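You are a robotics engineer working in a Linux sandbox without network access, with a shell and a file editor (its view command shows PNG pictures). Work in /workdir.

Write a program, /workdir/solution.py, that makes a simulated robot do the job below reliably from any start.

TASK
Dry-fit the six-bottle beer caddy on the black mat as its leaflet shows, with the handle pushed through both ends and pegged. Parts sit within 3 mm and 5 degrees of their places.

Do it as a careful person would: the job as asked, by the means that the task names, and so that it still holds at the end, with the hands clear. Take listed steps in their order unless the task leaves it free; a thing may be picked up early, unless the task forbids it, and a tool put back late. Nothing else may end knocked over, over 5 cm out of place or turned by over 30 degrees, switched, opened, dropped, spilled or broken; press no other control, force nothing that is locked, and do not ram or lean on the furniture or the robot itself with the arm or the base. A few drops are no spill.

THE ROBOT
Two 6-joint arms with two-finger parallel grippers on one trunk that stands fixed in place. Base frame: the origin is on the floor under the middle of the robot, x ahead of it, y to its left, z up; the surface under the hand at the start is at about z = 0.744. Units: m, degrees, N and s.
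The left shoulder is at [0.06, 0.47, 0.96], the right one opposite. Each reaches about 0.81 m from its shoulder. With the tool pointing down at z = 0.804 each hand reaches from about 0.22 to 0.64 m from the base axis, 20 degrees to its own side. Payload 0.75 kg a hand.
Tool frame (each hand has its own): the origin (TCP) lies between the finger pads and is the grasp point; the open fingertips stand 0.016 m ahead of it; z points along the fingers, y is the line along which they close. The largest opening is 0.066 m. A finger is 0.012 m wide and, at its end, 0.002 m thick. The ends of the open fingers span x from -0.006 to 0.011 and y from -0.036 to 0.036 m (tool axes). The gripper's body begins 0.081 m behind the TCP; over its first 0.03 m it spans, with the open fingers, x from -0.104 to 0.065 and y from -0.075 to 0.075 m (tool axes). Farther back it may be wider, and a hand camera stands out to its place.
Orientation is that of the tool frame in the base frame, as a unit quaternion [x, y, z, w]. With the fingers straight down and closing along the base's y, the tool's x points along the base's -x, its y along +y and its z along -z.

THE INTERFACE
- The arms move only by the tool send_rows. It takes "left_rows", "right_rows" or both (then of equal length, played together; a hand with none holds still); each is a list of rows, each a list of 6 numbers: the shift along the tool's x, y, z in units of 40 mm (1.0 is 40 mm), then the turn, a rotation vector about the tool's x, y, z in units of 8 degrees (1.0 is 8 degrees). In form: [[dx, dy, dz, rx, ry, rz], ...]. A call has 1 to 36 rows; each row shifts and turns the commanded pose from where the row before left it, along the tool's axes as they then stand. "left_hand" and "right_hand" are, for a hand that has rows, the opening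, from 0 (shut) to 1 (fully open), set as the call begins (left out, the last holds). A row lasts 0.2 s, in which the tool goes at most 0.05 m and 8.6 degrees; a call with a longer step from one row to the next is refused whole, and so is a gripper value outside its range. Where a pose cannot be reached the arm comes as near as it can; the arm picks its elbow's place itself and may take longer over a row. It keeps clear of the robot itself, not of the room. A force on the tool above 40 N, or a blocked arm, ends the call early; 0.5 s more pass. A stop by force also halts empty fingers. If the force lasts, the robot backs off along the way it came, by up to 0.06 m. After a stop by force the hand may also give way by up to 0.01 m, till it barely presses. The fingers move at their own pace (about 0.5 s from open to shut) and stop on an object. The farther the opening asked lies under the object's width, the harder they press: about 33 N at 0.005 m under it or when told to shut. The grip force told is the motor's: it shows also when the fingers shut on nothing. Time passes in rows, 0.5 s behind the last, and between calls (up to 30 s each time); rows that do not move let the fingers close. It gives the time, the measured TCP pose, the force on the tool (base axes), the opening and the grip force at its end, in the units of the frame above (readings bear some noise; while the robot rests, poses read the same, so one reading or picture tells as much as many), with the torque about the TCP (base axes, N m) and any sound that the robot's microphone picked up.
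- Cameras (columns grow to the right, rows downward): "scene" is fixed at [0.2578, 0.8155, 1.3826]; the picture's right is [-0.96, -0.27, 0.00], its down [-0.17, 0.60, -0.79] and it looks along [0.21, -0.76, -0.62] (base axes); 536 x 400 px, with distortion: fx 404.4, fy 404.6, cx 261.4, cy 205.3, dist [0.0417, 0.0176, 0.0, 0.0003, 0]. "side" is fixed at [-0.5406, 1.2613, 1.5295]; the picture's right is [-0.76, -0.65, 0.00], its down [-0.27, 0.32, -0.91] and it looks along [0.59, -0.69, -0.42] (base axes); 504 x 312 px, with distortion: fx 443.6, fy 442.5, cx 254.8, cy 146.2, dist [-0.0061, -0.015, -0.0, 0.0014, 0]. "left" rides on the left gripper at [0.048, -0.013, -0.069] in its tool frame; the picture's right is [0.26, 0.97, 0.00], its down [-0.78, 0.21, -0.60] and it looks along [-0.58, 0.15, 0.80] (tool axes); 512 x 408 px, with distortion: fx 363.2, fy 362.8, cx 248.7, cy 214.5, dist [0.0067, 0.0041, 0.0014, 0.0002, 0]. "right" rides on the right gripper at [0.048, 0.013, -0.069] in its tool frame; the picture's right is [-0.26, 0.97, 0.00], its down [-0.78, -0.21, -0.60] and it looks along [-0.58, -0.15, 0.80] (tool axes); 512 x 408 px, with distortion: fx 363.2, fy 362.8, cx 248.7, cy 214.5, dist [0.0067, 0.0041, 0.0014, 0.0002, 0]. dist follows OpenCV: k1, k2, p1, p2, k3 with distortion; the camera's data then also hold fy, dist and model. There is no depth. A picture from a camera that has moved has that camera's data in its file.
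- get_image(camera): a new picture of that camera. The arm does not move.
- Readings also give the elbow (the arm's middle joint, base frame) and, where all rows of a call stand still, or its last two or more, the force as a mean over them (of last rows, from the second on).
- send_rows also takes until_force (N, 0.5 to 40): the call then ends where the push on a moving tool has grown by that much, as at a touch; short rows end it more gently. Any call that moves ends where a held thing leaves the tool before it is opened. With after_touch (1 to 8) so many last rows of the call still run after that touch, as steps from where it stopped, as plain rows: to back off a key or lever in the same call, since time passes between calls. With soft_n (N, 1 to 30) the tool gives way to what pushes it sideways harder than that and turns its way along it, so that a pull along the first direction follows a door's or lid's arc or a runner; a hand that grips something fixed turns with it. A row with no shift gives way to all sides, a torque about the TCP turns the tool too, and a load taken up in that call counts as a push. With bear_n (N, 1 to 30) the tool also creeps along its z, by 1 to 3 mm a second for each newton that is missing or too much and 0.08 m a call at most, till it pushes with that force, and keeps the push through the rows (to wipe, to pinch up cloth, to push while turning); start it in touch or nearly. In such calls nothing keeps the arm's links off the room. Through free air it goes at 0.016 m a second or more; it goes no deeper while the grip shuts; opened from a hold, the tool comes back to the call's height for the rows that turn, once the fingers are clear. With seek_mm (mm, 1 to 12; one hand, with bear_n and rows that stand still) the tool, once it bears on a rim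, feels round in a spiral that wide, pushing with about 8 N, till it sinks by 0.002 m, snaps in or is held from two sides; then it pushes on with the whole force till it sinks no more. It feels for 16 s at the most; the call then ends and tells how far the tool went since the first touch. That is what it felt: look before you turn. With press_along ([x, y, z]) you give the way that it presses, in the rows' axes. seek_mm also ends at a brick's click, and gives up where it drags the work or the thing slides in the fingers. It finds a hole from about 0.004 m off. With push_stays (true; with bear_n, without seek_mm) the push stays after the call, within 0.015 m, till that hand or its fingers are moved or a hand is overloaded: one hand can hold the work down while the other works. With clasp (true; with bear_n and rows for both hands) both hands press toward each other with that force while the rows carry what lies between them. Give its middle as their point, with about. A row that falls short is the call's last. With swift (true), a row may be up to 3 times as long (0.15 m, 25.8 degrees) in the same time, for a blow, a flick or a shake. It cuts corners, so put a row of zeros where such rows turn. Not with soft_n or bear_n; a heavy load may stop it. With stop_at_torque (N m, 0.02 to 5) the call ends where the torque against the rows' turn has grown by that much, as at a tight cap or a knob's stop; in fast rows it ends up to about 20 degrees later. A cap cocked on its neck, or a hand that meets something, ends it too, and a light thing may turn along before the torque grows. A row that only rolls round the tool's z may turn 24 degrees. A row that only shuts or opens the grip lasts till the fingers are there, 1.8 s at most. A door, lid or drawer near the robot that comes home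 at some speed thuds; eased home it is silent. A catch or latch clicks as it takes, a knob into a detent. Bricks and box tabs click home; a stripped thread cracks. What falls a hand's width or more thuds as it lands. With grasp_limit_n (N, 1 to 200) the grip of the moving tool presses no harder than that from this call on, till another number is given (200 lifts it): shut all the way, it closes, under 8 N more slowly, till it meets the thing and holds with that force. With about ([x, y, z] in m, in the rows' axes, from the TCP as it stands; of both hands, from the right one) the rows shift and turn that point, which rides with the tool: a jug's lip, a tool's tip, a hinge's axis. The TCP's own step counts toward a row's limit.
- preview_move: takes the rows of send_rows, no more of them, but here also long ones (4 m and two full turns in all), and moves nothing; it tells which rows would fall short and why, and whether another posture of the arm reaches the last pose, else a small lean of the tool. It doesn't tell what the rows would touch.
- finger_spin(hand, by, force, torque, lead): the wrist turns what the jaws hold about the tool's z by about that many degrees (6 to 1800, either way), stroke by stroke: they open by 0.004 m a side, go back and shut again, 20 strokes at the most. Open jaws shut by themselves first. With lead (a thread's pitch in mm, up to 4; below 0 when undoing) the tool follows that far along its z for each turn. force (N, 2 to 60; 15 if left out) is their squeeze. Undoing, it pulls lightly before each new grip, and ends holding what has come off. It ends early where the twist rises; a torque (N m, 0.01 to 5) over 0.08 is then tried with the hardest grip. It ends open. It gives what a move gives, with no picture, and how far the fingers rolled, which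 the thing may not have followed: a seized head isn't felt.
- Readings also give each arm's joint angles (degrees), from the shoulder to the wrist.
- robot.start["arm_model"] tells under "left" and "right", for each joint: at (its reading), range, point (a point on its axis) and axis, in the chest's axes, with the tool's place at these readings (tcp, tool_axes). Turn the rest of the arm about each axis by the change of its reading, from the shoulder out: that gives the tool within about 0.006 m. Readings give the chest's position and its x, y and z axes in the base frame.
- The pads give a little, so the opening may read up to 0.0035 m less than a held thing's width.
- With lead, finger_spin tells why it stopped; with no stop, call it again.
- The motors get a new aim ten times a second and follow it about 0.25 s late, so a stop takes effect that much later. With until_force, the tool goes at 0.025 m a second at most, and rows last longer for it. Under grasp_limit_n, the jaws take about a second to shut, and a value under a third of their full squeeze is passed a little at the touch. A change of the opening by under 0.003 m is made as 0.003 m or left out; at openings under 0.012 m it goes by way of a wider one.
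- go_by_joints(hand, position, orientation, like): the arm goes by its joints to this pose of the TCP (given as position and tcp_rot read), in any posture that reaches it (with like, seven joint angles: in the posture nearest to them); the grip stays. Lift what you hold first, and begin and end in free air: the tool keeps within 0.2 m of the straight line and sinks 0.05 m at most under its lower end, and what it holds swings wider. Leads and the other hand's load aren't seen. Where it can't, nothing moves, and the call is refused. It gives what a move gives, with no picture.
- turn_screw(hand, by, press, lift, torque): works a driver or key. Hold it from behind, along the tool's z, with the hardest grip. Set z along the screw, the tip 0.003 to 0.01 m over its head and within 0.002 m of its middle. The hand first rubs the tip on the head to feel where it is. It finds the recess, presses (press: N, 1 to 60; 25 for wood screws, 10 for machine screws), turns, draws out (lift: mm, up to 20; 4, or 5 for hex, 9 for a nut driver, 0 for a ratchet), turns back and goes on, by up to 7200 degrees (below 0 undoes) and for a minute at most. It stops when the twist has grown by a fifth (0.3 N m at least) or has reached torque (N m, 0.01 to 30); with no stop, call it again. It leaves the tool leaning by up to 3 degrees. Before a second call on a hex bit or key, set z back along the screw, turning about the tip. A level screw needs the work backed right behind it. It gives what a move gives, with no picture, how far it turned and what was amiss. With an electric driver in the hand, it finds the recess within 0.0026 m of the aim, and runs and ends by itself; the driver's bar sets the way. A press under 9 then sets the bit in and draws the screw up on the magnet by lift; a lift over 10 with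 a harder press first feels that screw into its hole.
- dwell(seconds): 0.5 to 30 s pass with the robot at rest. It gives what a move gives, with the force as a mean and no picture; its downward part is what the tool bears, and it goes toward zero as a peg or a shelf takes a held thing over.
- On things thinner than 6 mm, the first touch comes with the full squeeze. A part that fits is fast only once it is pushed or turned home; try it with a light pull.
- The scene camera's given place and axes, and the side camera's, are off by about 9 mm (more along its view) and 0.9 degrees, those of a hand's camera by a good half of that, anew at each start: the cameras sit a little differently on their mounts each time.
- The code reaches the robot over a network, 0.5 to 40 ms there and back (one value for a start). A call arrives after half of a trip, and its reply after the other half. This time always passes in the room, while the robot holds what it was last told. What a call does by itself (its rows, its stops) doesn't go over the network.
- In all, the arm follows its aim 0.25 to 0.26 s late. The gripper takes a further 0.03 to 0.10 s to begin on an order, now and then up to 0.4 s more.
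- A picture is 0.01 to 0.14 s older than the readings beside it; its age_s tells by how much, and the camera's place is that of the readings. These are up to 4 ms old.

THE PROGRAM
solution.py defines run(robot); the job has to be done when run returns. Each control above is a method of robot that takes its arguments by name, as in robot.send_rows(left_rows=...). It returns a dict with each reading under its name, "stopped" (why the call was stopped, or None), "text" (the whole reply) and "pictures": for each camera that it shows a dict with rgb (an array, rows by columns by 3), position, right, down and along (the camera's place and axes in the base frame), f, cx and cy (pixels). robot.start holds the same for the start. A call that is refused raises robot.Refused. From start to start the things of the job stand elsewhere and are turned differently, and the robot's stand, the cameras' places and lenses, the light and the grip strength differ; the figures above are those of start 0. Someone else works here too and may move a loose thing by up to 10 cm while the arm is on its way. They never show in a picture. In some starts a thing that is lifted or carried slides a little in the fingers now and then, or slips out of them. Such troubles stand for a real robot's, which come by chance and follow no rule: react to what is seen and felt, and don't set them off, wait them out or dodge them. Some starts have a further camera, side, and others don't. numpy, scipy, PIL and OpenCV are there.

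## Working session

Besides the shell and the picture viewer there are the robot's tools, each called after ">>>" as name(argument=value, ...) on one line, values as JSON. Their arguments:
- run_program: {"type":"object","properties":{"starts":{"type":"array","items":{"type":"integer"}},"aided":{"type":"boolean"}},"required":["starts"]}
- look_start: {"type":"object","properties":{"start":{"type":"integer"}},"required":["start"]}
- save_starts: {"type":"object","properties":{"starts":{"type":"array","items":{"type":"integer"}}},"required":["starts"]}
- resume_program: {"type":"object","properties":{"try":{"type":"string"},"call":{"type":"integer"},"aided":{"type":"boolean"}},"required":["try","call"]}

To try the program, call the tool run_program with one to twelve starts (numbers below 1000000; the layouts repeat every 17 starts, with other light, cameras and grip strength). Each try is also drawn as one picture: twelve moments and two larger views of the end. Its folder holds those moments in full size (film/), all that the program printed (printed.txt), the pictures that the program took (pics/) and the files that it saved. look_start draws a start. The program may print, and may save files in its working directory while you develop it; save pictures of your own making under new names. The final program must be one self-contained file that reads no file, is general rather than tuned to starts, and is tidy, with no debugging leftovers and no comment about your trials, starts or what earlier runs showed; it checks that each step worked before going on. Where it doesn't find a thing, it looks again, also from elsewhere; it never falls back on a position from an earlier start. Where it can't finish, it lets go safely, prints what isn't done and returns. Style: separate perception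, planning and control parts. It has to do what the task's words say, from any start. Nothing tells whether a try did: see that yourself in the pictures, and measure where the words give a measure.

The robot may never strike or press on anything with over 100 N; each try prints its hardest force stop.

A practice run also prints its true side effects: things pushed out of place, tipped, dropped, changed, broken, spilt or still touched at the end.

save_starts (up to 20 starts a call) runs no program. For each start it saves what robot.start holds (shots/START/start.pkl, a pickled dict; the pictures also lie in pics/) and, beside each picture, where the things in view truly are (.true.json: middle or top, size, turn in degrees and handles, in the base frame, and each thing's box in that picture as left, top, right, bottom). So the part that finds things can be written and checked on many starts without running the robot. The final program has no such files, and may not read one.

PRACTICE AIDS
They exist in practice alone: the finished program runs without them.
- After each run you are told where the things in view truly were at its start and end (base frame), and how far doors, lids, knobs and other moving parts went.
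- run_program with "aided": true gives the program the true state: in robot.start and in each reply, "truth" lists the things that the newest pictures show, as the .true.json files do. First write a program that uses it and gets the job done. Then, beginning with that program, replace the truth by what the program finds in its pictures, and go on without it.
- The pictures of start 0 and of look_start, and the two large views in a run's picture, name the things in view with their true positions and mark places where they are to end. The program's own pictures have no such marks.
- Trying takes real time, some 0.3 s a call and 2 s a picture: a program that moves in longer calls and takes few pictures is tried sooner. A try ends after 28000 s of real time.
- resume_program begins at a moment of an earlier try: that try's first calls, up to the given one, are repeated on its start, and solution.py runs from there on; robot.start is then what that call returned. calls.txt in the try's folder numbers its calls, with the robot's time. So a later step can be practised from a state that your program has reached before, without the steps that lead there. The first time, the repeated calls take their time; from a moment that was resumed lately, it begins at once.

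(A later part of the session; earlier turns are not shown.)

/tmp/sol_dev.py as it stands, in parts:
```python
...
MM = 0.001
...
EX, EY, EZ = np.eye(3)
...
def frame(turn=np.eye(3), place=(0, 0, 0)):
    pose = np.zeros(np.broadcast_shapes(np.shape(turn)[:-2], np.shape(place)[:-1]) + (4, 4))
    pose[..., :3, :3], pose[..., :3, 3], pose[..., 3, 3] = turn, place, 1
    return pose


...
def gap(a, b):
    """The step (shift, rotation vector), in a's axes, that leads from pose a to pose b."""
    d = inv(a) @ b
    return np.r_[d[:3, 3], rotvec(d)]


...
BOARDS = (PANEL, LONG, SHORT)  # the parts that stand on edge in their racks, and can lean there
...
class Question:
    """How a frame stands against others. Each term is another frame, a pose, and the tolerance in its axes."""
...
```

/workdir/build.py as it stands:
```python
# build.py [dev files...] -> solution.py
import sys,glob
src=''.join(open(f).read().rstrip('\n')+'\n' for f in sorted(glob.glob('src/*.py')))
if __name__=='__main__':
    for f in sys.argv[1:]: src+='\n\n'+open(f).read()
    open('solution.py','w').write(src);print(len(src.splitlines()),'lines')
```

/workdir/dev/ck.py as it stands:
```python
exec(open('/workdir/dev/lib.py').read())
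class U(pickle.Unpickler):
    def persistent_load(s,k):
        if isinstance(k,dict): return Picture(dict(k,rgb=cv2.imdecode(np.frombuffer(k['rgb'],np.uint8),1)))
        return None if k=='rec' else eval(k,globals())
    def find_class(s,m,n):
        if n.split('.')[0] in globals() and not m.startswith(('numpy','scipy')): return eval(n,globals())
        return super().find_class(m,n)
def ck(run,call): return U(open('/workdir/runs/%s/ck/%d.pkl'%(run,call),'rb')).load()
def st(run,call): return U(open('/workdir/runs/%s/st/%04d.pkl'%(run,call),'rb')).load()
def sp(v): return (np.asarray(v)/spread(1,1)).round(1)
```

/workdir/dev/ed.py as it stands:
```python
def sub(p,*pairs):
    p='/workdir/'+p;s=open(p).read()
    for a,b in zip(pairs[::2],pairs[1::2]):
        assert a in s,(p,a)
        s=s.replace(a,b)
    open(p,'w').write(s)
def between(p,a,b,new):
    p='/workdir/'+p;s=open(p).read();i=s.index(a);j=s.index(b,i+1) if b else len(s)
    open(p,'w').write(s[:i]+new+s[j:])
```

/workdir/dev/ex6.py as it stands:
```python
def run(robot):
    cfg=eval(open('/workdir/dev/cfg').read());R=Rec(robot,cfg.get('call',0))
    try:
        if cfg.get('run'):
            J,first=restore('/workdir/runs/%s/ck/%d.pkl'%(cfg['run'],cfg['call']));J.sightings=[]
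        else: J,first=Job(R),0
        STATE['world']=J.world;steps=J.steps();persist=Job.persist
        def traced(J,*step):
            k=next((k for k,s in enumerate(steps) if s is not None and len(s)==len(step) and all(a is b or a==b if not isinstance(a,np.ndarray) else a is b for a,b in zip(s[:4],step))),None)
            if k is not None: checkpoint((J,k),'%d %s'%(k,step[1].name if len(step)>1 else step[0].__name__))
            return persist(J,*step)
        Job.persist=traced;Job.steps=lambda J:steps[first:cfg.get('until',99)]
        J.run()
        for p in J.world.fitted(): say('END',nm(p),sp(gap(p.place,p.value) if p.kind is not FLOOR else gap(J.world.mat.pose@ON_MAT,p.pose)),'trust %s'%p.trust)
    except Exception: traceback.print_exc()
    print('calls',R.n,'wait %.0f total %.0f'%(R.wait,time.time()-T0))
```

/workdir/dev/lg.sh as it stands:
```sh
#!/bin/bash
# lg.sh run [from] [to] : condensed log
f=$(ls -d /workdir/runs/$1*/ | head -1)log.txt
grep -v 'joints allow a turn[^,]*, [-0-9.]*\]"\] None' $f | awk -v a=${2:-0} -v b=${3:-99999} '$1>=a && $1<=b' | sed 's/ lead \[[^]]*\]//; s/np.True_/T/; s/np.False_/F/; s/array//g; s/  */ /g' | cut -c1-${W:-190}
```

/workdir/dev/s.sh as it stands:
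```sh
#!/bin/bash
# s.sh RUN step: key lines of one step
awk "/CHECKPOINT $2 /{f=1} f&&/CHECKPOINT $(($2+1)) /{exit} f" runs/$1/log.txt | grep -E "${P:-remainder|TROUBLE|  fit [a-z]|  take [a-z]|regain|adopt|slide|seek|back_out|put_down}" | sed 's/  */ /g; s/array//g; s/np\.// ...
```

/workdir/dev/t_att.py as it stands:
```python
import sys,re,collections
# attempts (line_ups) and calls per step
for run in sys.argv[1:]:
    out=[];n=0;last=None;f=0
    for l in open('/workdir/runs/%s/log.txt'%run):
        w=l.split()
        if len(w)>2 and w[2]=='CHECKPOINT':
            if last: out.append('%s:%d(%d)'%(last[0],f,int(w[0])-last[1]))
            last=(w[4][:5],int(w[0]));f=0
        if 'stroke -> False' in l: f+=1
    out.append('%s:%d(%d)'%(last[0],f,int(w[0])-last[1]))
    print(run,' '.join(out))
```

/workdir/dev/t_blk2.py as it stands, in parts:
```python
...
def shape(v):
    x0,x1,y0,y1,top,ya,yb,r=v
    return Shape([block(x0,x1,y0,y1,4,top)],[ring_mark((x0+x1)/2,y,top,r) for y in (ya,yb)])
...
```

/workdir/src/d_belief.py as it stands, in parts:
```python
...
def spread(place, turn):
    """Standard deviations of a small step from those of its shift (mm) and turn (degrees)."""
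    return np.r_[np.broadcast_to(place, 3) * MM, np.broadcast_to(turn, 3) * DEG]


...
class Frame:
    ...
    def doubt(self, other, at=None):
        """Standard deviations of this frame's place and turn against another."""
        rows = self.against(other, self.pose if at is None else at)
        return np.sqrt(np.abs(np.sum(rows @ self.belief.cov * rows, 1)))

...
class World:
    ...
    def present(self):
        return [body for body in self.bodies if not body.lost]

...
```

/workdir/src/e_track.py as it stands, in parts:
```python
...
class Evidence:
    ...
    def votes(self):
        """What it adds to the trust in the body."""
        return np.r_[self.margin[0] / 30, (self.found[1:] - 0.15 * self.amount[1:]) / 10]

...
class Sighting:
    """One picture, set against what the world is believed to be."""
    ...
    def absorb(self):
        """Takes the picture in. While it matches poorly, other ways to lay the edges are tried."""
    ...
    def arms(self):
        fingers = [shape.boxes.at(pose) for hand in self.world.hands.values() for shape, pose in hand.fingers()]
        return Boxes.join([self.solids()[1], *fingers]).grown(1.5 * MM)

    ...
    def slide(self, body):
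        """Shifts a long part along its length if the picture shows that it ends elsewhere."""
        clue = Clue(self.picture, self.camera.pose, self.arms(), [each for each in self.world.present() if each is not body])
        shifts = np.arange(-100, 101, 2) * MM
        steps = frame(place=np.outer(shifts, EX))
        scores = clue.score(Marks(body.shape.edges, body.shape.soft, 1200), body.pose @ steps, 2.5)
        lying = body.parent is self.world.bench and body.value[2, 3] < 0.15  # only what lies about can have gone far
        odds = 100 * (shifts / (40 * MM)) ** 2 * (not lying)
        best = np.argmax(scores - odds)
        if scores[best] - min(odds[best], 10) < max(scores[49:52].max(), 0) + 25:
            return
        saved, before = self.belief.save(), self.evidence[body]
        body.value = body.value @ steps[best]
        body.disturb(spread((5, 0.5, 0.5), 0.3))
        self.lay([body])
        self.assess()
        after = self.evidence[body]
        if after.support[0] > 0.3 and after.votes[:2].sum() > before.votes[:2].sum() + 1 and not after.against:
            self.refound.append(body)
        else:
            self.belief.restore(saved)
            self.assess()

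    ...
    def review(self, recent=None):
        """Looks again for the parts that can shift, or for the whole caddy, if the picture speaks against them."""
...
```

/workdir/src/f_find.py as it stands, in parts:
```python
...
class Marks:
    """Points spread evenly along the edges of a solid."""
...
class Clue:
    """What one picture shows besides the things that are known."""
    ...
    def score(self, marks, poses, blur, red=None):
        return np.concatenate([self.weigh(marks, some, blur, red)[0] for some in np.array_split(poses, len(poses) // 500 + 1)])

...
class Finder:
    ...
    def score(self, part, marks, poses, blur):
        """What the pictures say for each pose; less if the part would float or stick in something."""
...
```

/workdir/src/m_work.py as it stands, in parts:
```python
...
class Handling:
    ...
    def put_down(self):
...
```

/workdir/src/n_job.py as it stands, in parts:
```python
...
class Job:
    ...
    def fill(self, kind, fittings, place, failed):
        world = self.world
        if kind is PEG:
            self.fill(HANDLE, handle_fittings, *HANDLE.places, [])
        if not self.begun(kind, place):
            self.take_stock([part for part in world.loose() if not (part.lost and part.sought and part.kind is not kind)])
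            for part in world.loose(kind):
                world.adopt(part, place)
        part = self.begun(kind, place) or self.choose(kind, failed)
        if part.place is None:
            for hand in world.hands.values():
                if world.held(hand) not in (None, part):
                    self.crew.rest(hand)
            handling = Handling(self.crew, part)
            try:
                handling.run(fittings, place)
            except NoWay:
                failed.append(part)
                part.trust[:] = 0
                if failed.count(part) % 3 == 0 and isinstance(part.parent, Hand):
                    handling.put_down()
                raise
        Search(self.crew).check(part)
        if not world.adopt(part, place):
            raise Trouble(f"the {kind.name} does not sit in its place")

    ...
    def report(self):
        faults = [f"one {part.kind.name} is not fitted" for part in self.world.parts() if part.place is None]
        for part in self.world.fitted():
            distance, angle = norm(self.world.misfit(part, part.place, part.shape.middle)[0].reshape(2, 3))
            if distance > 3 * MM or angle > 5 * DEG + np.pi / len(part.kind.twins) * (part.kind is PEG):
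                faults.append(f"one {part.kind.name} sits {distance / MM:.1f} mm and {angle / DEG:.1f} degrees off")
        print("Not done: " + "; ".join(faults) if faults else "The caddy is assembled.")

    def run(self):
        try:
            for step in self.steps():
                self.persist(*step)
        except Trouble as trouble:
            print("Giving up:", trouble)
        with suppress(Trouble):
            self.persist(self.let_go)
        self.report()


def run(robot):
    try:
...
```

View /workdir/v/a.png

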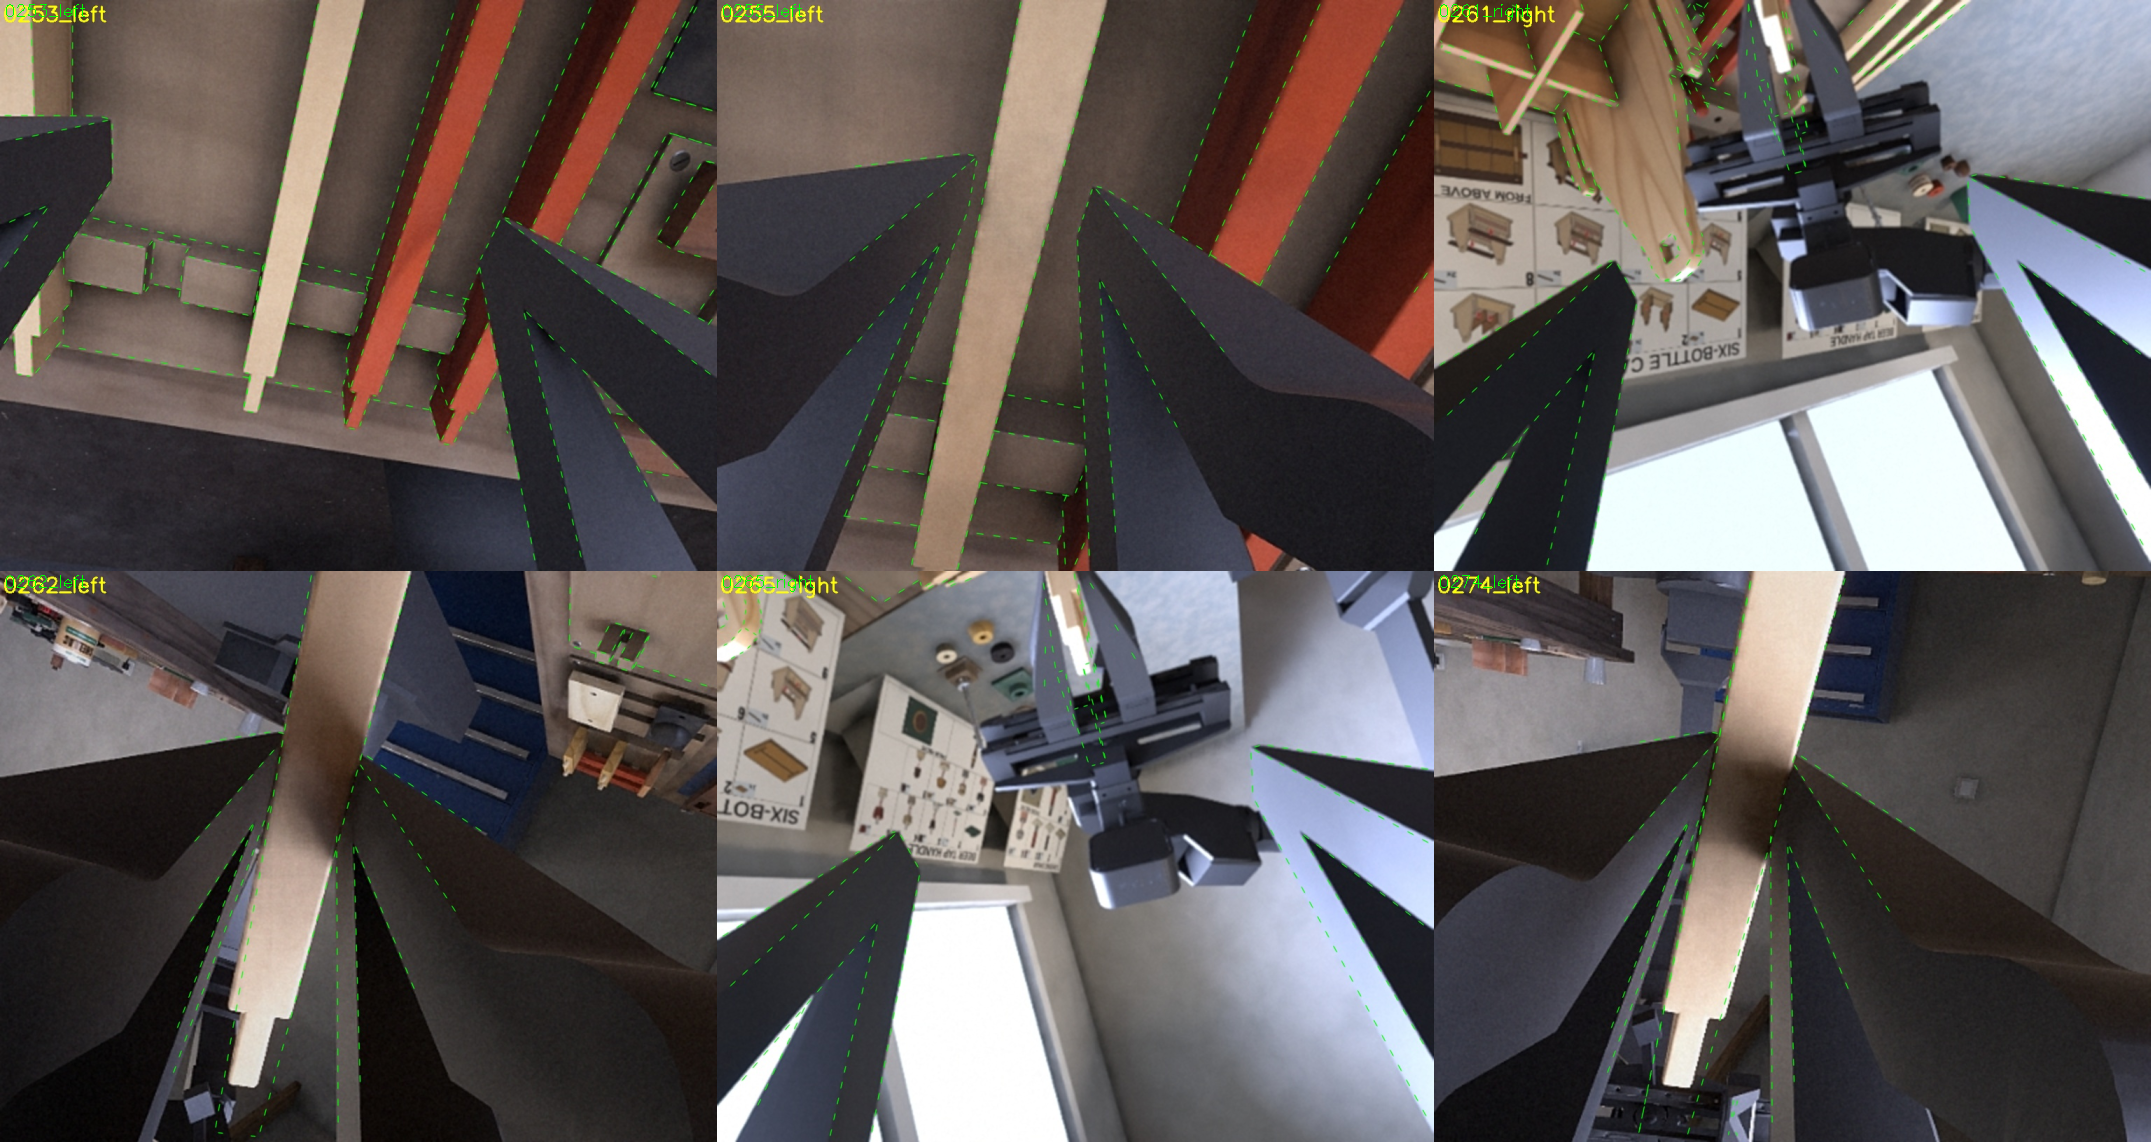

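```bash
cd /workdir; sed -n 1,75p src/f_find.py; cat > dev/t_sl.py <<'E'
import sys
exec(open('/workdir/dev/ck.py').read())
for a in sys.argv[1:]:
    run,call=a.split(':')
    w,name,pic,body=st(run,int(call))
    s=Sighting(w,name,pic);s.absorb()
    clue = Clue(s.picture, s.camera.pose, s.arms(), [each for each in w.present() if each is not body])
    shifts = np.arange(-100, 101, 2) * MM
    scores = clue.score(Marks(body.shape.edges, body.shape.soft, 1200), body.pose @ frame(place=np.outer(shifts, EX)), 2.5)
    e=s.evidence[body]; print(a,body.trust,e.amount.round(),e.votes.round(1),'best',shifts[scores.argmax()]/MM,scores.max().round(),scores[::5].round().astype(int))
    last=body.pose; s.slide(body); e=s.evidence[body]; print('  ->',sp(gap(last,body.pose)),e.amount.round(),e.votes.round(1))
E
python3 dev/t_sl.py 065_start227:255 065_start227:262 065_start227:266 065_start227:274 065_start227:261
```

```text
# ---------------------------------------------------------------- perception: finding what is not where it was

class Marks:
    """Points spread evenly along the edges of a solid."""

    def __init__(self, edges, soft, count):
        lengths = norm(edges[:, 1] - edges[:, 0])
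        ends = np.cumsum(lengths)
        at = (np.arange(count) + 0.5) * ends[-1] / count
        row = np.searchsorted(ends, at)
        along = unit(edges[row, 1] - edges[row, 0])
        self.point, self.step = edges[row, 1] - along * (ends[row] - at)[:, None], along * ends[-1] / count
        self.faces, self.soft = edges[row, 2:], soft[row]
        self.inner = self.point - 2.5 * MM * self.faces.sum(1)

    def shown(self, eyes):
        """For each place of an eye, the marks that are turned toward it."""
        first, second = (eyes @ face.T > np.sum(face * self.point, 1) for face in self.faces.transpose(1, 0, 2))
        return np.where(self.soft, first != second, first | second)


class Clue:
    """What one picture shows besides the things that are known."""

    CELL, FAR = 4, 5.0

    def __init__(self, picture, eye, screens, bodies=(), table=None):
        """screens: boxes in whose outline nothing can be told; table: the pose of the table, if it is known."""
        self.picture, self.eye = picture, eye
        cells = np.dstack(np.meshgrid(*[np.arange(0, n, self.CELL) + self.CELL / 2 for n in picture.size]))
        ends = apply(eye, picture.rays(cells).reshape(-1, 3) * self.FAR)

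        def depth(sets):
            shares = np.min([np.ones(len(ends)), *[boxes.entry(eye[:3, 3], ends) for boxes in sets]], 0)
            fine = np.kron(shares.reshape(cells.shape[:2]), np.ones((self.CELL, self.CELL)))
            return fine[:picture.size[1], :picture.size[0]].astype(np.float32) * self.FAR

        solids = [(body.shape, body.pose) for body in bodies] + ([] if table is None else [(TABLE_TOP, table)])
        screened = depth([screens, *[body.boxes for body in bodies if body.kind is HANDLE]])  # its rounded edges show anywhere on it
        self.depth = np.minimum(screened, depth([shape.boxes.at(pose) for shape, pose in solids]))
        unknown = ((screened > self.depth) | (screened == self.FAR)).astype(np.uint8)
        if solids:
            known = Stretches(picture, eye, solids, range(len(solids)), screens, margin=-5)
            halves = known.normal[:, ::-1] * [0.5, -0.5] * known.length[:, None]
            cv2.polylines(unknown, np.round(np.stack([known.pixel - halves, known.pixel + halves], 1)).astype(np.int32), False, 0, 3)
        self.edges, self.unknown = Edges(picture.edges.strength * unknown, picture.edges.angle), unknown > 0
        painted = depth([body.boxes.grown(2 * MM) for body in bodies if body.kind and body.kind.red])
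        self.red = np.where((painted <= self.depth) & (painted < self.FAR), np.minimum(picture.redness, 0), picture.redness)

    def pixels(self, points):
        """The pixels of points in the camera's axes, their indices, and whether the points are in sight."""
        pixels = self.picture.project(points)
        u, v = np.moveaxis(np.clip(pixels + 0.5, 0, self.picture.size - 1).astype(np.int32), -1, 0)
        clear = (points[..., 2] > 0.03) & (points[..., 2] < self.depth[v, u] * 1.02 + 4 * MM)
        return pixels, (v, u), clear & self.picture.inside(pixels)

    def score(self, marks, poses, blur, red=None):
        return np.concatenate([self.weigh(marks, some, blur, red)[0] for some in np.array_split(poses, len(poses) // 500 + 1)])

    def weigh(self, marks, poses, blur, red):
        """For each pose of a solid: how much edge (pixels) speaks for it, less what speaks against it, and how much is in sight."""
        to_camera = inv(self.eye) @ poses
        turns, places = to_camera[:, :3, :3].transpose(0, 2, 1), to_camera[:, None, :3, 3]
        shown = marks.shown(inv(to_camera)[:, :3, 3])
        points = (marks.point @ turns + places)[shown]
        pixels, index, clear = self.pixels(points)
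        clear &= self.unknown[index]
        shown[shown], points, pixels = clear, points[clear], pixels[clear]
        steps = (marks.step @ turns)[shown]
        steps = (steps[:, :2] - points[:, :2] * steps[:, 2:] / points[:, 2:]) / points[:, 2:] * self.picture.focal
        values = self.edges.near(pixels, self.edges.layers(steps[:, ::-1] * [1, -1]), blur) - 0.2
        if red is not None:
            colour = self.red[self.pixels((marks.inner @ turns + places)[shown])[1]]
065_start227:255 [3.    1.306] [823.   0. 818.   5.] [14.2  0.  50.6  0.3] best -62.0 272.0 [ 86 151 227 271 268 268 267 263 254 250 246 221 201 182 175 170 157 134 109  71  47]
  -> [-62.    0.1  -0.1  -0.    0.    0. ] [832.   0. 827.   5.] [17.1  0.  59.2  0.4]
065_start227:262 [-1.     0.197] [841.   3. 816.  22.] [ 2.7 -0.  16.4  0.2] best 50.0 123.0 [-68 -61  19  94  95  95  96  96  97  95  96  94  94  98 110 123  98  72  57  55  65]
  -> [0. 0. 0. 0. 0. 0.] [841.   3. 816.  22.] [ 2.7 -0.  16.4  0.2]
065_start227:266 [-1.    -0.143] [854.   3. 827.  23.] [ 4.3 -0.2 21.9 -0.4] best -36.0 104.0 [-82 -58  28 101 102 103 103 103 102 103 104 101 102  94  85  87  61  33  15  13  14]
  -> [0. 0. 0. 0. 0. 0.] [854.   3. 827.  23.] [ 4.3 -0.2 21.9 -0.4]
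065_start227:274 [-1. -1.] [1172.    0. 1163.   10.] [ 9.3  0.  39.5  0.2] best 50.0 85.0 [-81 -49  19  75  77  76  74  79  78  74  76  75  77  76  75  85  77  62  46  48  51]
  -> [0. 0. 0. 0. 0. 0.] [1172.    0. 1163.   10.] [ 9.3  0.  39.5  0.2]
065_start227:261 [0.5 0.5] [541.  20. 492.  29.] [-4.3 -0.1 -7.1 -0.3] best 58.0 8.0 [-82 -53 -26   0  -2  -2  -2  -2  -3  -2  -4  -4  -6  -1  -1   3   6   5   2  -3  -2]
  -> [0. 0. 0. 0. 0. 0.] [541.  20. 492.  29.] [-4.3 -0.1 -7.1 -0.3]
```

```bash
cd /workdir; grep -n "def " src/i_grip.py | cut -c1-120; sed -n '/def resting_poses/,/def plan/p;/def resting_place/,$p' src/i_grip.py | head -150
```

```text
8:    def __init__(self, kind, axis, width, centres, cost=0.0):
18:def flat(xs, zs):
22:def slat_pinches(kind):
45:    def __init__(self, hand, grip, width, cost=0.0, fitting=None):
52:def width_across(kind, grip):
60:def shortfall(value, enough):
64:def strain(kind, poses, grips):
72:def unsteadiness(q):
86:    def __init__(self, world, part):
92:    def begun(self):
95:    def space(self, hand, width, others=()):
99:    def rate(space, tools, grace=0.0, care=0.0):
105:    def exits(self, space, tools, grips, grace=0.0):
115:    def options(self, hand, poses, fitting=None):
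131:    def lift(self):
138:    def holds(self, hand, costs, fitting=None):
145:    def best_holds(self, hand, ways):
154:    def first_holds(self, hand):
161:    def last_holds(self, hand):
164:    def present_cost(self, fittings, twins, grace):
175:    def present_hold(self, twins):
181:    def few(self, holds, count, scatter=1.5):
185:    def pairs(self, givers, takers, rounds=20):
202:    def meeting(self, giver, taker):
227:    def hand_over(self, pairs, tries=12):
237:    def plans_in_place(self):
246:    def plans_afresh(self):
271:    def plan(self, fittings):
280:    def resting_place(self, hold):
297:    def by_way_of(self, helper, firsts, lasts):
305:    def by_way_of_bench(self, firsts, lasts):
    def resting_place(self, hold):
        """The cost and the pose for setting the part down: rather flat, clear of everything else, where both hands reach."""
        shape, count = self.kind.shape, 12000
        sides = np.array([rx(k * 90 * DEG) for k in range(4)] + [ry(90 * DEG), ry(-90 * DEG)])
        sides = frame(self.rng.choice((sides[:, None] @ self.kind.twins[:, :3, :3]).reshape(-1, 3, 3), count))
        low, high = (bound[..., 2] for bound in shape.boxes.at(sides).bounds())
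        drops, middle = self.rng.choice([1, 5, 13, 23], count) * MM, local(self.world.bench.pose, np.array([0.38, 0, 0]))[:2]
        places = np.c_[np.clip(self.rng.normal(middle, (0.08, 0.2), (count, 2)), (-0.25, -0.4), (0.1, 0.5)), drops - low.min(1)]
        poses = self.world.bench.pose @ frame(rz(self.rng.integers(8, size=count) * 45 * DEG), places) @ sides
        space = Space(self.world, hold.hand, hold.width + SPARE, (self.part, inv(hold.grip)))
        lines = np.array([moved(poses, up * EZ) for up in (0.06, 0.03, 0)]).swapaxes(0, 1) @ hold.grip
        hemmed = shape.boxes.grown(0.02).at(moved(poses, 0.02 * EZ)).clearance(space.obstacles, 0)
        floating = shape.boxes.at(poses).clearance(space.obstacles, 0.025)
        costs = drops + 5 * floating + high.max(1) - low.min(1) - hemmed + 0.1 * norm(places[:, :2] - middle)
        costs[space.reach(lines, MM)[1] <= 0] = np.inf
        return costs.min(), poses[np.argmin(costs)]

    def by_way_of(self, helper, firsts, lasts):
        """A plan in which one hand changes its grip while the helper holds the part."""
        costs = np.hstack([pinch.cost + strain(self.kind, np.eye(4), pinch.poses) for pinch in PINCHES[self.kind]])
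        middles = self.few(self.holds(helper, costs[None]).values(), 60)
        onward = [(middle, self.hand_over(self.pairs([middle], lasts.values(), 1), 1)[0]) for middle in middles[:30] if lasts]
        takers = [Hold(helper, middle.grip, middle.width, cost) for middle, cost in onward if np.isfinite(cost)]
        return self.hand_over(self.pairs(firsts.values(), takers))

    def by_way_of_bench(self, firsts, lasts):
        """Plans in which the part is laid down where a hand can take it as the fitting needs."""
        plans = []
        for hold in map(copy, (self.few(firsts, 12) * 12)[:12]):
            cost, hold.pose = self.resting_place(hold)
            way = moved(hold.pose, np.outer([0.04, 0], EZ))
            onward = [again.cost + lasts[hand][k].cost for hand in lasts if lasts[hand] and np.isfinite(cost)
                      for k, again in self.holds(hand, self.options(hand, way)).items() if k in lasts[hand]]
            plans.append((hold.cost + 100 * cost + self.RELAY + min(onward, default=np.inf), [hold]))
        return plans
```

```bash
cd /workdir; python3 - <<'E'
exec(open('dev/ed.py').read())
sub('src/e_track.py','''        odds = 100 * (shifts / (40 * MM)) ** 2 * (not lying)
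''','''        odds = 100 * (shifts / (40 * MM)) ** 2 * (not (lying or body.doubted))
''','''        if after.support[0] > 0.3 and after.votes[:2].sum() > before.votes[:2].sum() + 1 and not after.against:
''','''        telling = after.votes[1] > before.votes[1] + 0.3 or after.support[0] > 1.4 * before.support[0]
        if telling and after.support[0] > 0.3 and after.votes[:2].sum() > before.votes[:2].sum() + 1 and not after.against:
''')
sub('src/n_job.py','''            except NoWay:
                failed.append(part)
                part.trust[:] = 0
                if failed.count(part) % 3 == 0 and isinstance(part.parent, Hand):
                    handling.put_down()
                raise
''','''            except Trouble as trouble:
                if isinstance(trouble, NoWay) or (handling.held and kind not in BOARDS):
                    failed.append(part)
                    part.trust[:] = 0
                    if failed.count(part) % 3 == 0 and handling.held:
                        handling.put_down()
                raise
''')
E
grep -n "class NoWay\|class Trouble" -A2 src/*.py; python3 build.py dev/trace.py dev/ex6.py; python3 dev/t_sl.py 065_start227:255 | tail -1; grep -h "regain slide" runs/06[1-5]*/log.txt -H | sed 's/  */ /g' | cut -c1-110 | tail -40
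```

```text
src/g_space.py:5:class Trouble(Exception):
src/g_space.py-6-    """A step did not work out."""
src/g_space.py-7-
--
src/g_space.py:9:class NoWay(Trouble):
src/g_space.py-10-    """No plan was found, and nothing has moved."""
src/g_space.py-11-
3688 lines
  -> [0. 0. 0. 0. 0. 0.] [823.   0. 818.   5.] [14.2  0.  50.6  0.3]
runs/061_start195/log.txt: 8 19 regain slide True handle0 [ 8.5 0.1 -0.1 -0.2 -0. -0. ]
runs/061_start195/log.txt: 650 841 regain slide True handle0 [-4.4 0.3 -0.2 -0.6 0. 0.1]
runs/061_start201/log.txt: 3 17 regain slide True handle0 [-15.3 0. 1.2 0.1 -1.4 0.1]
runs/063_start206/log.txt: 10 28 regain slide True handle0 [-15.9 -0. -0.3 -0.1 -0.1 -0.2]
runs/064_start214/log.txt: 583 1044 regain slide True handle0 [ 4.7 0.5 -0.2 0.3 -0.2 -0.6]
runs/064_start216/log.txt:1079 1988 regain slide True top_rail1 [-19.4 0.4 0.2 -0.2 0.3 0.1]
runs/064_start217/log.txt: 10 53 regain slide True pale_slat3 [16.2 -0.1 0.1 -1.3 -0.4 -0.7]
runs/064_start219/log.txt: 395 810 regain slide True red_slat0 [-35.6 -0.5 -0.7 -0.9 1.4 -0.2]
runs/064_start219/log.txt: 401 834 regain slide True red_slat0 [-87.1 -0. 0.7 0.6 0.1 0.4]
runs/065_start222/log.txt: 10 27 regain slide True handle0 [24.8 -0.4 -0.2 -0.2 -0.1 -0.1]
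runs/065_start222/log.txt: 431 750 regain slide True pale_slat3 [24. -0.1 -0.1 -0.1 0. -0.1]
runs/065_start222/log.txt: 439 759 regain slide True pale_slat3 [19.5 -0.2 -0.1 -0.2 -0.1 1.3]
runs/065_start226/log.txt: 6 32 regain slide True handle0 [23. -0.3 -0.1 -0.1 -0. -0.1]
runs/065_start227/log.txt: 26 222 regain slide True pale_slat1 [36.5 0.6 0.2 0.5 -0. -0. ]
runs/065_start227/log.txt: 255 625 regain slide True pale_slat0 [-62. 0.1 -0.1 -0. 0. 0. ]
runs/065_start228/log.txt: 641 1259 regain slide True handle0 [-5.3 0.3 -0.3 -0.1 0.3 0.1]
```

```bash
cd /workdir; cat > dev/t_sl2.py <<'E'
import sys
exec(open('/workdir/dev/ck.py').read())
old=Sighting.slide
def slide(s,b):
    p=b.pose; e0=s.evidence[b]; old(s,b); e=s.evidence[b]
    if b is recent or not np.array_equal(p,b.pose): print(a,b.kind.name,sp(gap(p,b.pose))[:3],e0.support[0].round(2),e0.votes[1].round(1),'->',e.support[0].round(2),e.votes[1].round(1))
Sighting.slide=slide
for a in sys.argv[1:]:
    run,call=a.split(':')
    w,name,pic,recent=st(run,int(call))
    s=Sighting(w,name,pic);s.absorb();s.review(recent)
E
python3 dev/t_sl2.py $(grep "regain slide" runs/06[1-5]*/log.txt -H | sed 's/runs.//; s/.log.txt: */:/' | awk '{print $1}'); W=200 dev/lg.sh 065_start222 428 445 | grep -v "travel\|glide\|settle" | cut -c1-190
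```

```text
061_start195:8 handle [0. 0. 0.] 0.47 0.4 -> 0.47 0.4
061_start195:650 handle [-4.4  0.3 -0.3] 0.56 -0.6 -> 0.7 2.9
061_start201:3 handle [0. 0. 0.] 0.6 2.4 -> 0.6 2.4
063_start206:10 handle [-15.9  -0.   -0.3] 0.48 -0.2 -> 0.73 1.6
064_start214:583 handle [ 4.7  0.5 -0.2] 0.45 -0.4 -> 1.01 3.4
064_start216:1079 top rail [-19.4   0.4   0.2] 0.35 -0.9 -> 0.53 0.0
064_start217:10 pale slat [16.2 -0.1  0.1] 0.39 2.1 -> 0.57 5.0
064_start219:395 red slat [-35.6  -0.5  -0.7] 0.4 -0.6 -> 0.74 4.3
064_start219:401 red slat [-87.1  -0.    0.7] 0.34 -1.3 -> 0.71 2.5
065_start222:10 handle [24.8 -0.4 -0.2] 0.42 -0.5 -> 0.58 1.1
065_start222:431 pale slat [0. 0. 0.] 0.59 0.0 -> 0.59 0.0
065_start222:439 pale slat [19.5 -0.2 -0.1] 0.38 -0.1 -> 0.64 9.0
065_start226:6 handle [23.  -0.3 -0.1] 0.49 0.0 -> 0.61 3.8
065_start227:26 pale slat [36.5  0.6  0.2] 0.44 -1.6 -> 0.56 5.4
065_start227:255 pale slat [0. 0. 0.] 0.77 0.0 -> 0.77 0.0
065_start228:641 handle [-5.3  0.3 -0.3] 0.52 -1.6 -> 0.94 5.5
 429 747 look -> left pale_slat3 893/0.78 peg1 245/0.76
 431 750 regain slide True pale_slat3 [24. -0.1 -0.1 -0.1 0. -0.1]
 431 750 look -> left pale_slat3 1233/0.67
 434 751 take -> [-0.2 -0. 0.4 -0. 0.3 0. ]
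 435 752 plan -> [('left', 4.5)]
 435 752 fit pale_slat3 fitting 1.0 left c[18. -0. 7.] tilt 21 head -94 q[ 41. 50. 51. 18. 67. 122.] cost 4.5
 436 754 line_up 
 436 755 best -> right promise 1.20
 439 758 regain -> ('pale_slat3', True)
 439 759 regain slide True pale_slat3 [19.5 -0.2 -0.1 -0.2 -0.1 1.3]
 439 759 look -> right floor0 913/0.66 end_panel0 963/0.56 end_panel1 313/0.48 long_divider0 349/0.52 short_divider0 239/0.65 short_divider1 319/0.58 red_slat0 105/0.50 red_slat1 719/0.57 pa
 440 761 look -> right floor0 913/0.66 end_panel0 963/0.54 end_panel1 313/0.51 long_divider0 349/0.52 short_divider0 239/0.63 short_divider1 319/0.59 red_slat0 105/0.57 red_slat1 719/0.60 pa
 440 761 line_up TROUBLE the pale slat has shifted too far in the fingers
 440 761 back_out 
 442 762 fit TROUBLE the pale slat has shifted too far in the fingers
 442 762 recover 
 443 764 look -> left long_divider0 267/0.73 short_divider1 668/0.83 red_slat1 260/0.55 pale_slat1 261/0.51 pale_slat3 807/0.50 top_rail0 495/0.57 top_rail1 625/0.52 handle0 215/0.45 | inhan
 443 770 plan -> [('left', 0.0), ('right', 2.1)]
 444 773 take pale_slat3 right c[18. -0. -7.] tilt 104 head 87 q[ 38. 27. 99. 128. 68. 69.] cost 2.1
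```

```bash
cd /workdir; grep -n "def doubt" -B12 -A8 src/j_look.py | cut -c1-150; for r in 223 226 231; do grep -n "TROUBLE" runs/065_start$r/log.txt | sed 's/  */ /g' | cut -c1-120; done; python3 dev/t_att.py $(ls runs | grep ^065) | cut -c1-200
```

```text
2-
3-# ---------------------------------------------------------------- planning: where to look from
4-
5-class Question:
6-    """How a frame stands against others. Each term is another frame, a pose, and the tolerance in its axes."""
7-
8-    def __init__(self, world, frame_, *terms):
9-        self.world, self.frame, self.terms = world, frame_, terms
10-        self.point = terms[0][1][:3, 3]
11-        roots = [each.root for each in (frame_, *[term[0] for term in terms]) if isinstance(each, Body)]
12-        self.bodies = [body for body in world.present() if body.root in roots and norm(body.pose[:3, 3] - self.point) < 0.35]
13-
14:    def doubt(self, cov=None):
15-        """What is open of the answer, as a share of the tolerance."""
16-        rows = np.vstack([self.frame.against(other, at) / tolerance[:, None] for other, at, tolerance in self.terms])
17-        variances = np.sum(rows @ (self.world.belief.cov if cov is None else cov) * rows, 1)
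18-        return np.sum(variances ** 2) ** 0.25
19-
20-
21-@contextmanager
22-def supposing(world, hand, q):
23-    """Lets the world be, for a while, as if the arm stood at these joint angles."""
24-    saved, read = world.belief.save(), hand.parent.read
25-    hand.move(hand.reading_for(q))
26-    try:
27-        yield
28-    finally:
29-        world.belief.restore(saved)
30-        hand.parent.read = read
31-
32-
33-@contextmanager
34:def doubting(world, part):
35-    """Lets the world be, for a while, as if a part were only roughly known."""
36-    saved, lost, part.lost = world.belief.save(), part.lost, False
37-    part.disturb(spread(4, 4))
38-    try:
39-        yield
40-    finally:
41-        world.belief.restore(saved)
42-        part.lost = lost
1073: 685 1346 line_up TROUBLE the peg has shifted too far in the fingers
1077: 687 1347 fit TROUBLE the peg has shifted too far in the fingers
1119: 721 1393 settle TROUBLE the left hand is not where it was sent
1120: 721 1393 line_up TROUBLE the left hand is not where it was sent
1125: 724 1395 fit TROUBLE the left hand is not where it was sent
778: 494 822 fit TROUBLE the pale slat has stuck
1004: 620 1190 approach TROUBLE the peg is not where it was
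1005: 620 1190 take TROUBLE the peg is not where it was
065_start222 surve:0(19) set_f:0(71) end:0(21) end:1(45) long:0(35) short:0(35) short:0(48) pale:0(35) pale:0(24) red:0(33) red:0(27) pale:0(34) pale:0(46) top:0(43) top:2(65) handl:0(95) peg:0(61) pe
065_start223 surve:0(14) set_f:0(35) end:0(23) end:0(40) long:0(39) short:0(34) short:0(42) pale:0(39) pale:0(26) red:0(34) red:0(23) pale:0(31) pale:0(24) top:0(43) top:0(45) handl:0(84) peg:0(47) pe
065_start224 surve:0(8) set_f:0(72) end:0(24) end:0(40) long:0(34) short:0(32) short:1(57) pale:1(48) pale:0(25) red:0(37) red:1(37) pale:0(28) pale:0(25) top:1(53) top:0(33) handl:2(169) peg:0(48) pe
065_start225 surve:0(11) set_f:0(94) end:0(22) end:2(54) long:0(28) short:0(38) short:0(45) pale:0(38) pale:0(39) red:1(42) red:0(33) pale:0(39) pale:0(24) top:0(39) top:0(29) handl:1(115) peg:0(39) p
065_start226 surve:0(13) set_f:0(71) end:0(23) end:0(35) long:1(45) short:0(35) short:0(48) pale:2(52) pale:0(33) red:3(62) red:0(26) pale:3(75) pale:0(31) top:1(53) top:1(56) handl:0(129) peg:0(49) p
065_start227 surve:0(32) set_f:0(32) end:0(21) end:0(35) long:0(34) short:1(47) short:0(49) pale:0(75)
065_start228 surve:0(12) set_f:0(34) end:0(22) end:0(34) long:0(35) short:0(33) short:0(43) pale:2(52) pale:0(28) red:0(37) red:0(29) pale:0(37) pale:0(21) top:0(36) top:1(46) handl:0(87) peg:0(55) pe
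065_start229 surve:0(13) set_f:0(72) end:0(21) end:1(45) long:0(27) short:0(31) short:0(42) pale:0(32) pale:0(25) red:0(32) red:0(23) pale:3(63) pale:0(18) top:0(37) top:0(43) handl:0(87) peg:0(40) pe
065_start230 surve:0(14) set_f:0(29) end:3(42) end:0(33) long:0(41) short:1(50) short:1(44) pale:0(32) pale:0(38) red:0(30) red:0(22) pale:0(29) pale:0(36) top:2(57) top:0(34) handl:0(95) peg:0(28) pe
065_start231 surve:0(19) set_f:0(52) end:0(23) end:0(37) long:0(26) short:0(40) short:1(52) pale:0(37) pale:0(37) red:0(45) red:0(23) pale:0(28) pale:0(35) top:0(29) top:0(32) handl:0(88) peg:0(73) pe
```

```bash
cd /workdir; python3 - <<'E'
exec(open('dev/ed.py').read())
sub('src/n_job.py','''            if distance > 3 * MM or angle''','''            doubt = Question(self.world, part, (self.world.floor, part.pose, spread(1, np.inf))).doubt()
            if distance > (3 + doubt) * MM or angle''')
E
W=150 dev/s.sh 065_start226 11 | cut -c1-130; echo; W=150 dev/s.sh 065_start226 15 | cut -c1-130;  W=150 dev/s.sh 065_start226 16 | cut -c1-130; W=200 dev/lg.sh 065_start223 712 724 | cut -c1-150
```

```text
 471 788 remainder -> 11.4 of 7.5 astray 5.4 off [-3.9 -3.2 7.4 -0. 2.1 0.2]
 477 802 remainder -> 11.4 of 7.5 astray 3.9 off [-2. -3. 7.3 -0.1 2.1 0.2]
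 489 818 remainder -> 12.8 of 7.5 astray 6.9 off [-4.5 -4.9 8.1 -0.8 2.4 0.3]
 494 822 back_out 
 494 822 fit TROUBLE the pale slat has stuck
 499 828 adopt -> ('pale_slat2', False_, ([ 4.8, -6.2, 31.6, -0.4, 3. , 1. ]))
 503 835 regain -> ('end_panel1', False)
 515 852 remainder -> 1.7 of 7.5 astray 0.8 off [-0.4 -0.6 0. -0.7 -0.9 -0.1]
 518 854 adopt -> ('pale_slat2', True_, ([ 0.3, -0.2, 0.5, 0.4, 0.1, 0.3]))

 673 1081 regain -> ('handle0', True)
 675 1088 regain -> ('long_divider0', False)
 677 1091 regain -> ('long_divider0', False)
 678 1094 regain -> ('handle0', True)
 692 1123 remainder -> 3.2 of 8.0 astray 4.2 off [ 3.1 0.7 -0.4 0.6 -1.3 -0.5]
 694 1127 remainder -> 8.6 of 6.0 astray 4.4 off [ 8.6 1.6 -0.8 0.3 -1.2 -0.2]
 696 1131 regain -> ('long_divider0', False)
 696 1132 remainder -> 4.1 of 6.0 astray 2.1 off [ 4.1 1.4 -1.9 0.4 0. 0.2]
 699 1138 remainder -> -1.2 of 9.0 astray 2.3 off [-1.2 0.4 0.1 -0.3 -0.9 -0.1]
 703 1145 regain -> ('long_divider0', False)
 703 1147 remainder -> 4.1 of 9.0 astray 2.0 off [ 4.1 0.1 -0.7 -0.1 -0.3 -0.4]
 708 1155 remainder -> -0.5 of 5.0 astray 4.9 off [-0.6 1.3 -2.8 0.3 -0.5 -0.5]
 711 1159 regain -> ('end_panel0', True)
 725 1182 regain -> ('end_panel1', True)
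 748 1231 remainder -> -2.2 of 7.2 astray 1.9 off [-2.2 -1.1 0.4 -0.3 -0.1 -0.5]
 750 1236 remainder -> 3.3 of 6.0 astray 1.7 off [ 3.3 -0.3 -0.6 0.1 0.7 -0.1]
 753 1242 remainder -> 3.2 of 6.0 astray 1.9 off [ 3.2 -0.6 -0.4 -0.4 -0.5 -0.6]
 758 1258 regain -> ('end_panel1', True)
 762 1265 remainder -> 0.3 of 2.5 astray 1.9 off [ 0.3 0.7 -1. -0.3 -0.4 0.1]
 765 1269 adopt -> ('handle0', False_, ([ 4. , 1. , 0.2, -0.4, 0.2, 0.1]))
 770 1279 adopt -> ('handle0', False_, ([ 4.5, 0.9, -0.5, 0. , 0. , -0. ]))
 782 1298 regain -> ('end_panel0', True)
 782 1298 regain -> ('end_panel1', True)
 784 1302 remainder -> -1.5 of 2.5 astray 2.8 off [-1.5 0.9 -1.5 -0.4 -0.5 -0.2]
 787 1305 adopt -> ('handle0', True_, ([3. , 0.6, 0.6, 0.7, 0.8, 0.2]))
 787 1305 adopt -> ('handle0', True_, ([3. , 0.6, 0.6, 0.7, 0.8, 0.2]))
 819 1418 regain -> ('end_panel0', True)
 819 1418 regain -> ('floor0', True)
 823 1420 regain -> ('end_panel0', True)
 828 1428 remainder -> 2.9 of 5.0 astray 1.4 off [-0.2 -1.3 2.9 -0. -0. 0.4]
 831 1430 remainder -> 2.0 of 3.0 astray 3.5 off [ 0.5 -3.3 2. -0.5 0.1 0.4]
 833 1432 remainder -> 1.7 of 4.0 astray 1.5 off [ 1.5 -0.4 1.7 -0.3 0.4 -0.1]
 836 1435 adopt -> ('peg0', True_, ([ 1.9, 1.3, -0.4, 3.9, -0. , 0. ]))
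 712 1375 settle -> [-1. -0.3 -0.9 5.8 -1.8 0.7]
 712 1375 line_up -> doubt 2.15
 712 1375 stroke 
 714 1382 glide -> left err [-1.8 -2.5 8.4] 0.9 F [-12. 10. 0.] w 13.4
 715 1384 look -> right floor0 361/0.66 end_panel1 1326/0.60 red_slat0 127/0.59 red_slat1 232/0.68 pale_slat1 177/0.76 pale_slat2 265/0.72 pale_slat3 
 715 1384 remainder -> 7.9 of 5.0 astray 1.8 off [ 1.3 0. 7.9 2.5 -0.3 0.4]
 715 1384 stroke -> False
 716 1386 glide -> left err [-2.5 -1.9 0.5] 0.5 F [ 12. -13. 0.] w 13.4
 716 1386 line_up 
 716 1386 best -> right promise 3.49
 717 1388 regain -> ('peg1', True)
 717 1388 look -> right floor0 361/0.72 end_panel1 1340/0.60 red_slat0 108/0.71 red_slat1 232/0.72 pale_slat1 187/0.75 pale_slat2 265/0.71 pale_slat3 
 718 1390 look -> right floor0 361/0.70 end_panel1 1339/0.61 red_slat0 108/0.62 red_slat1 232/0.74 pale_slat1 177/0.77 pale_slat2 265/0.73 pale_slat3 
 719 1391 glide -> left err [-1.9 -1.5 -0.5] 0.4 F [-12. 12. -4.] w 13.4
 720 1392 look -> right floor0 361/0.73 end_panel1 1347/0.49 red_slat0 108/0.64 red_slat1 232/0.65 pale_slat1 177/0.74 pale_slat2 265/0.71 pale_slat3 
 721 1393 regain -> ('end_panel1', True)
 721 1393 look -> left end_panel1 234/0.55 handle0 63/0.89 peg1 398/0.50 | inhand [-0.8 -0.1 2.3 4.5 -5.4 4.1]
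 721 1393 settle [-1.3 13.9 4.2 11.5 -0.4 -0.7]
 721 1393 settle TROUBLE the left hand is not where it was sent
 721 1393 line_up TROUBLE the left hand is not where it was sent
 721 1393 back_out 
 722 1394 glide -> left err [-2.5 -1.3 0.7] 0.6 F [11. -9. -2.] w 13.4
 723 1395 glide -> left err [-0.5 -1.3 -0.8] 0.3 F [ 2. -0. -8.] w 13.4
 724 1395 glide -> left err [-0.9 -1.1 -1. ] 0.2 F [ 1. -0. -8.] w 13.4
 724 1395 fit TROUBLE the left hand is not where it was sent
 724 1395 recover 
```

```bash
cd /workdir; grep -c "remainder -> inf" runs/065*/log.txt | tr '\n' ' '; for x in "229 11" "226 9" "230 2" "228 7" "224 15"; do set -- $x; echo "== $x"; P="remainder|  fit [a-z]|TROUBLE" W=150 dev/s.sh 065_start$1 $2 | cut -c1-130; done
```

```text
runs/065_start222/log.txt:0 runs/065_start223/log.txt:0 runs/065_start224/log.txt:0 runs/065_start225/log.txt:0 runs/065_start226/log.txt:0 runs/065_start227/log.txt:0 runs/065_start228/log.txt:0 runs/065_start229/log.txt:0 runs/065_start230/log.txt:0 runs/065_start231/log.txt:0 == 229 11
 395 700 remainder -> 9.9 of 7.5 astray 4.0 off [-2.4 -2.4 6.3 0.3 1.8 0.4]
 401 711 remainder -> 10.5 of 7.5 astray 4.5 off [-2.7 -2.5 7.8 0.2 1.4 0.5]
 407 723 remainder -> 11.8 of 7.5 astray 5.8 off [-4.5 -2.9 8.6 0.2 1.7 0.4]
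 417 741 remainder -> 5.2 of 7.5 astray 3.0 off [-2.3 -1.5 4.6 -0.2 -0.4 0.1]
== 226 9
 390 653 remainder -> 11.3 of 7.5 astray 3.9 off [-2.4 -2.5 6.4 -0.3 2.5 0.3]
 398 666 remainder -> 10.7 of 7.5 astray 4.2 off [-2.2 -2.8 5.9 -0.1 2.4 0.4]
 407 683 remainder -> 11.0 of 7.5 astray 5.3 off [-3. -3.3 7.3 -0. 1.9 0.5]
 414 696 remainder -> 3.2 of 7.5 astray 2.9 off [-2.1 -2. 3.2 -0.8 -0. -0. ]
== 230 2
 58 201 remainder -> 10.5 of 7.0 astray 3.7 off [ 3.2 -0.1 10.6 -0.4 -0.8 0.1]
 65 215 remainder -> 10.8 of 7.0 astray 1.7 off [ 1.3 -0.2 10.9 -0.6 -0.7 0.1]
 72 230 remainder -> 10.7 of 7.0 astray 2.9 off [ 1.5 1.4 10.8 -0.1 -0.6 0.4]
 79 247 remainder -> 2.6 of 7.0 astray 2.7 off [ 0.1 -2.7 2.4 -0.8 -0.1 0. ]
 82 251 remainder -> 1.5 of 4.0 astray 1.0 off [ 0.3 -1. 1.5 0. -0. 0.2]
== 228 7
 243 412 remainder -> 10.0 of 7.5 astray 3.8 off [-1.7 -1.9 7.1 -0.1 1.5 0.7]
 252 423 remainder -> 10.7 of 7.5 astray 4.6 off [-2.4 -2.2 8.8 0.2 1. 0.8]
 262 437 remainder -> 4.1 of 7.5 astray 1.9 off [-0.8 -1.4 2.5 0.1 -0.8 0.1]
== 224 15
 597 914 remainder -> 10.2 of 8.0 astray 4.0 off [10.2 1.7 -1.6 -0.3 -0.5 -0.3]
 616 952 remainder -> 2.1 of 6.9 astray 1.7 off [ 2.1 0.4 1.8 0.3 -1. -0.5]
 618 957 remainder -> 5.1 of 6.0 astray 1.7 off [ 5.1 0.9 -0.7 -0.2 0.2 -0.3]
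 621 962 remainder -> 32.4 of 9.0 astray 7.4 off [32.3 6.4 -0.3 1.4 -0.7 -0.3]
 659 1028 remainder -> 2.8 of 6.6 astray 1.4 off [ 2.8 0.1 -1.6 0.4 0.1 -0.1]
 661 1033 remainder -> 1.0 of 6.0 astray 2.2 off [ 0.9 -0.1 -0.9 0.5 -0.5 0. ]
 664 1037 remainder -> 3.0 of 9.0 astray 1.2 off [ 2.9 -0.7 -1.1 -0.3 0. -0.5]
 668 1047 remainder -> 4.4 of 9.0 astray 1.1 off [ 4.4 0.3 -1.8 0.3 0.9 -0.1]
 673 1055 remainder -> 3.1 of 5.0 astray 4.2 off [ 3.1 0.7 -2.9 0.1 -0.4 -0.4]
 703 1124 remainder -> 1.7 of 7.5 astray 2.6 off [ 1.6 -0.8 -1.7 -0.1 -0.2 0.2]
 705 1129 remainder -> 7.0 of 6.0 astray 2.5 off [ 7. -0.6 -1.5 -0. -0.2 0.4]
 707 1133 remainder -> 2.7 of 6.0 astray 3.6 off [ 2.7 -0.8 -1.7 0. -0.5 0.5]
 710 1139 remainder -> 0.5 of 6.0 astray 3.3 off [ 0.5 -1. -1.7 -0.1 -0.4 0.5]
 719 1167 remainder -> 1.1 of 2.5 astray 2.1 off [ 1.1 1. -1.6 -0. 0. -0.2]
```

```bash
cd /workdir; python3 build.py dev/trace.py dev/ex6.py
```

```text
3689 lines
```

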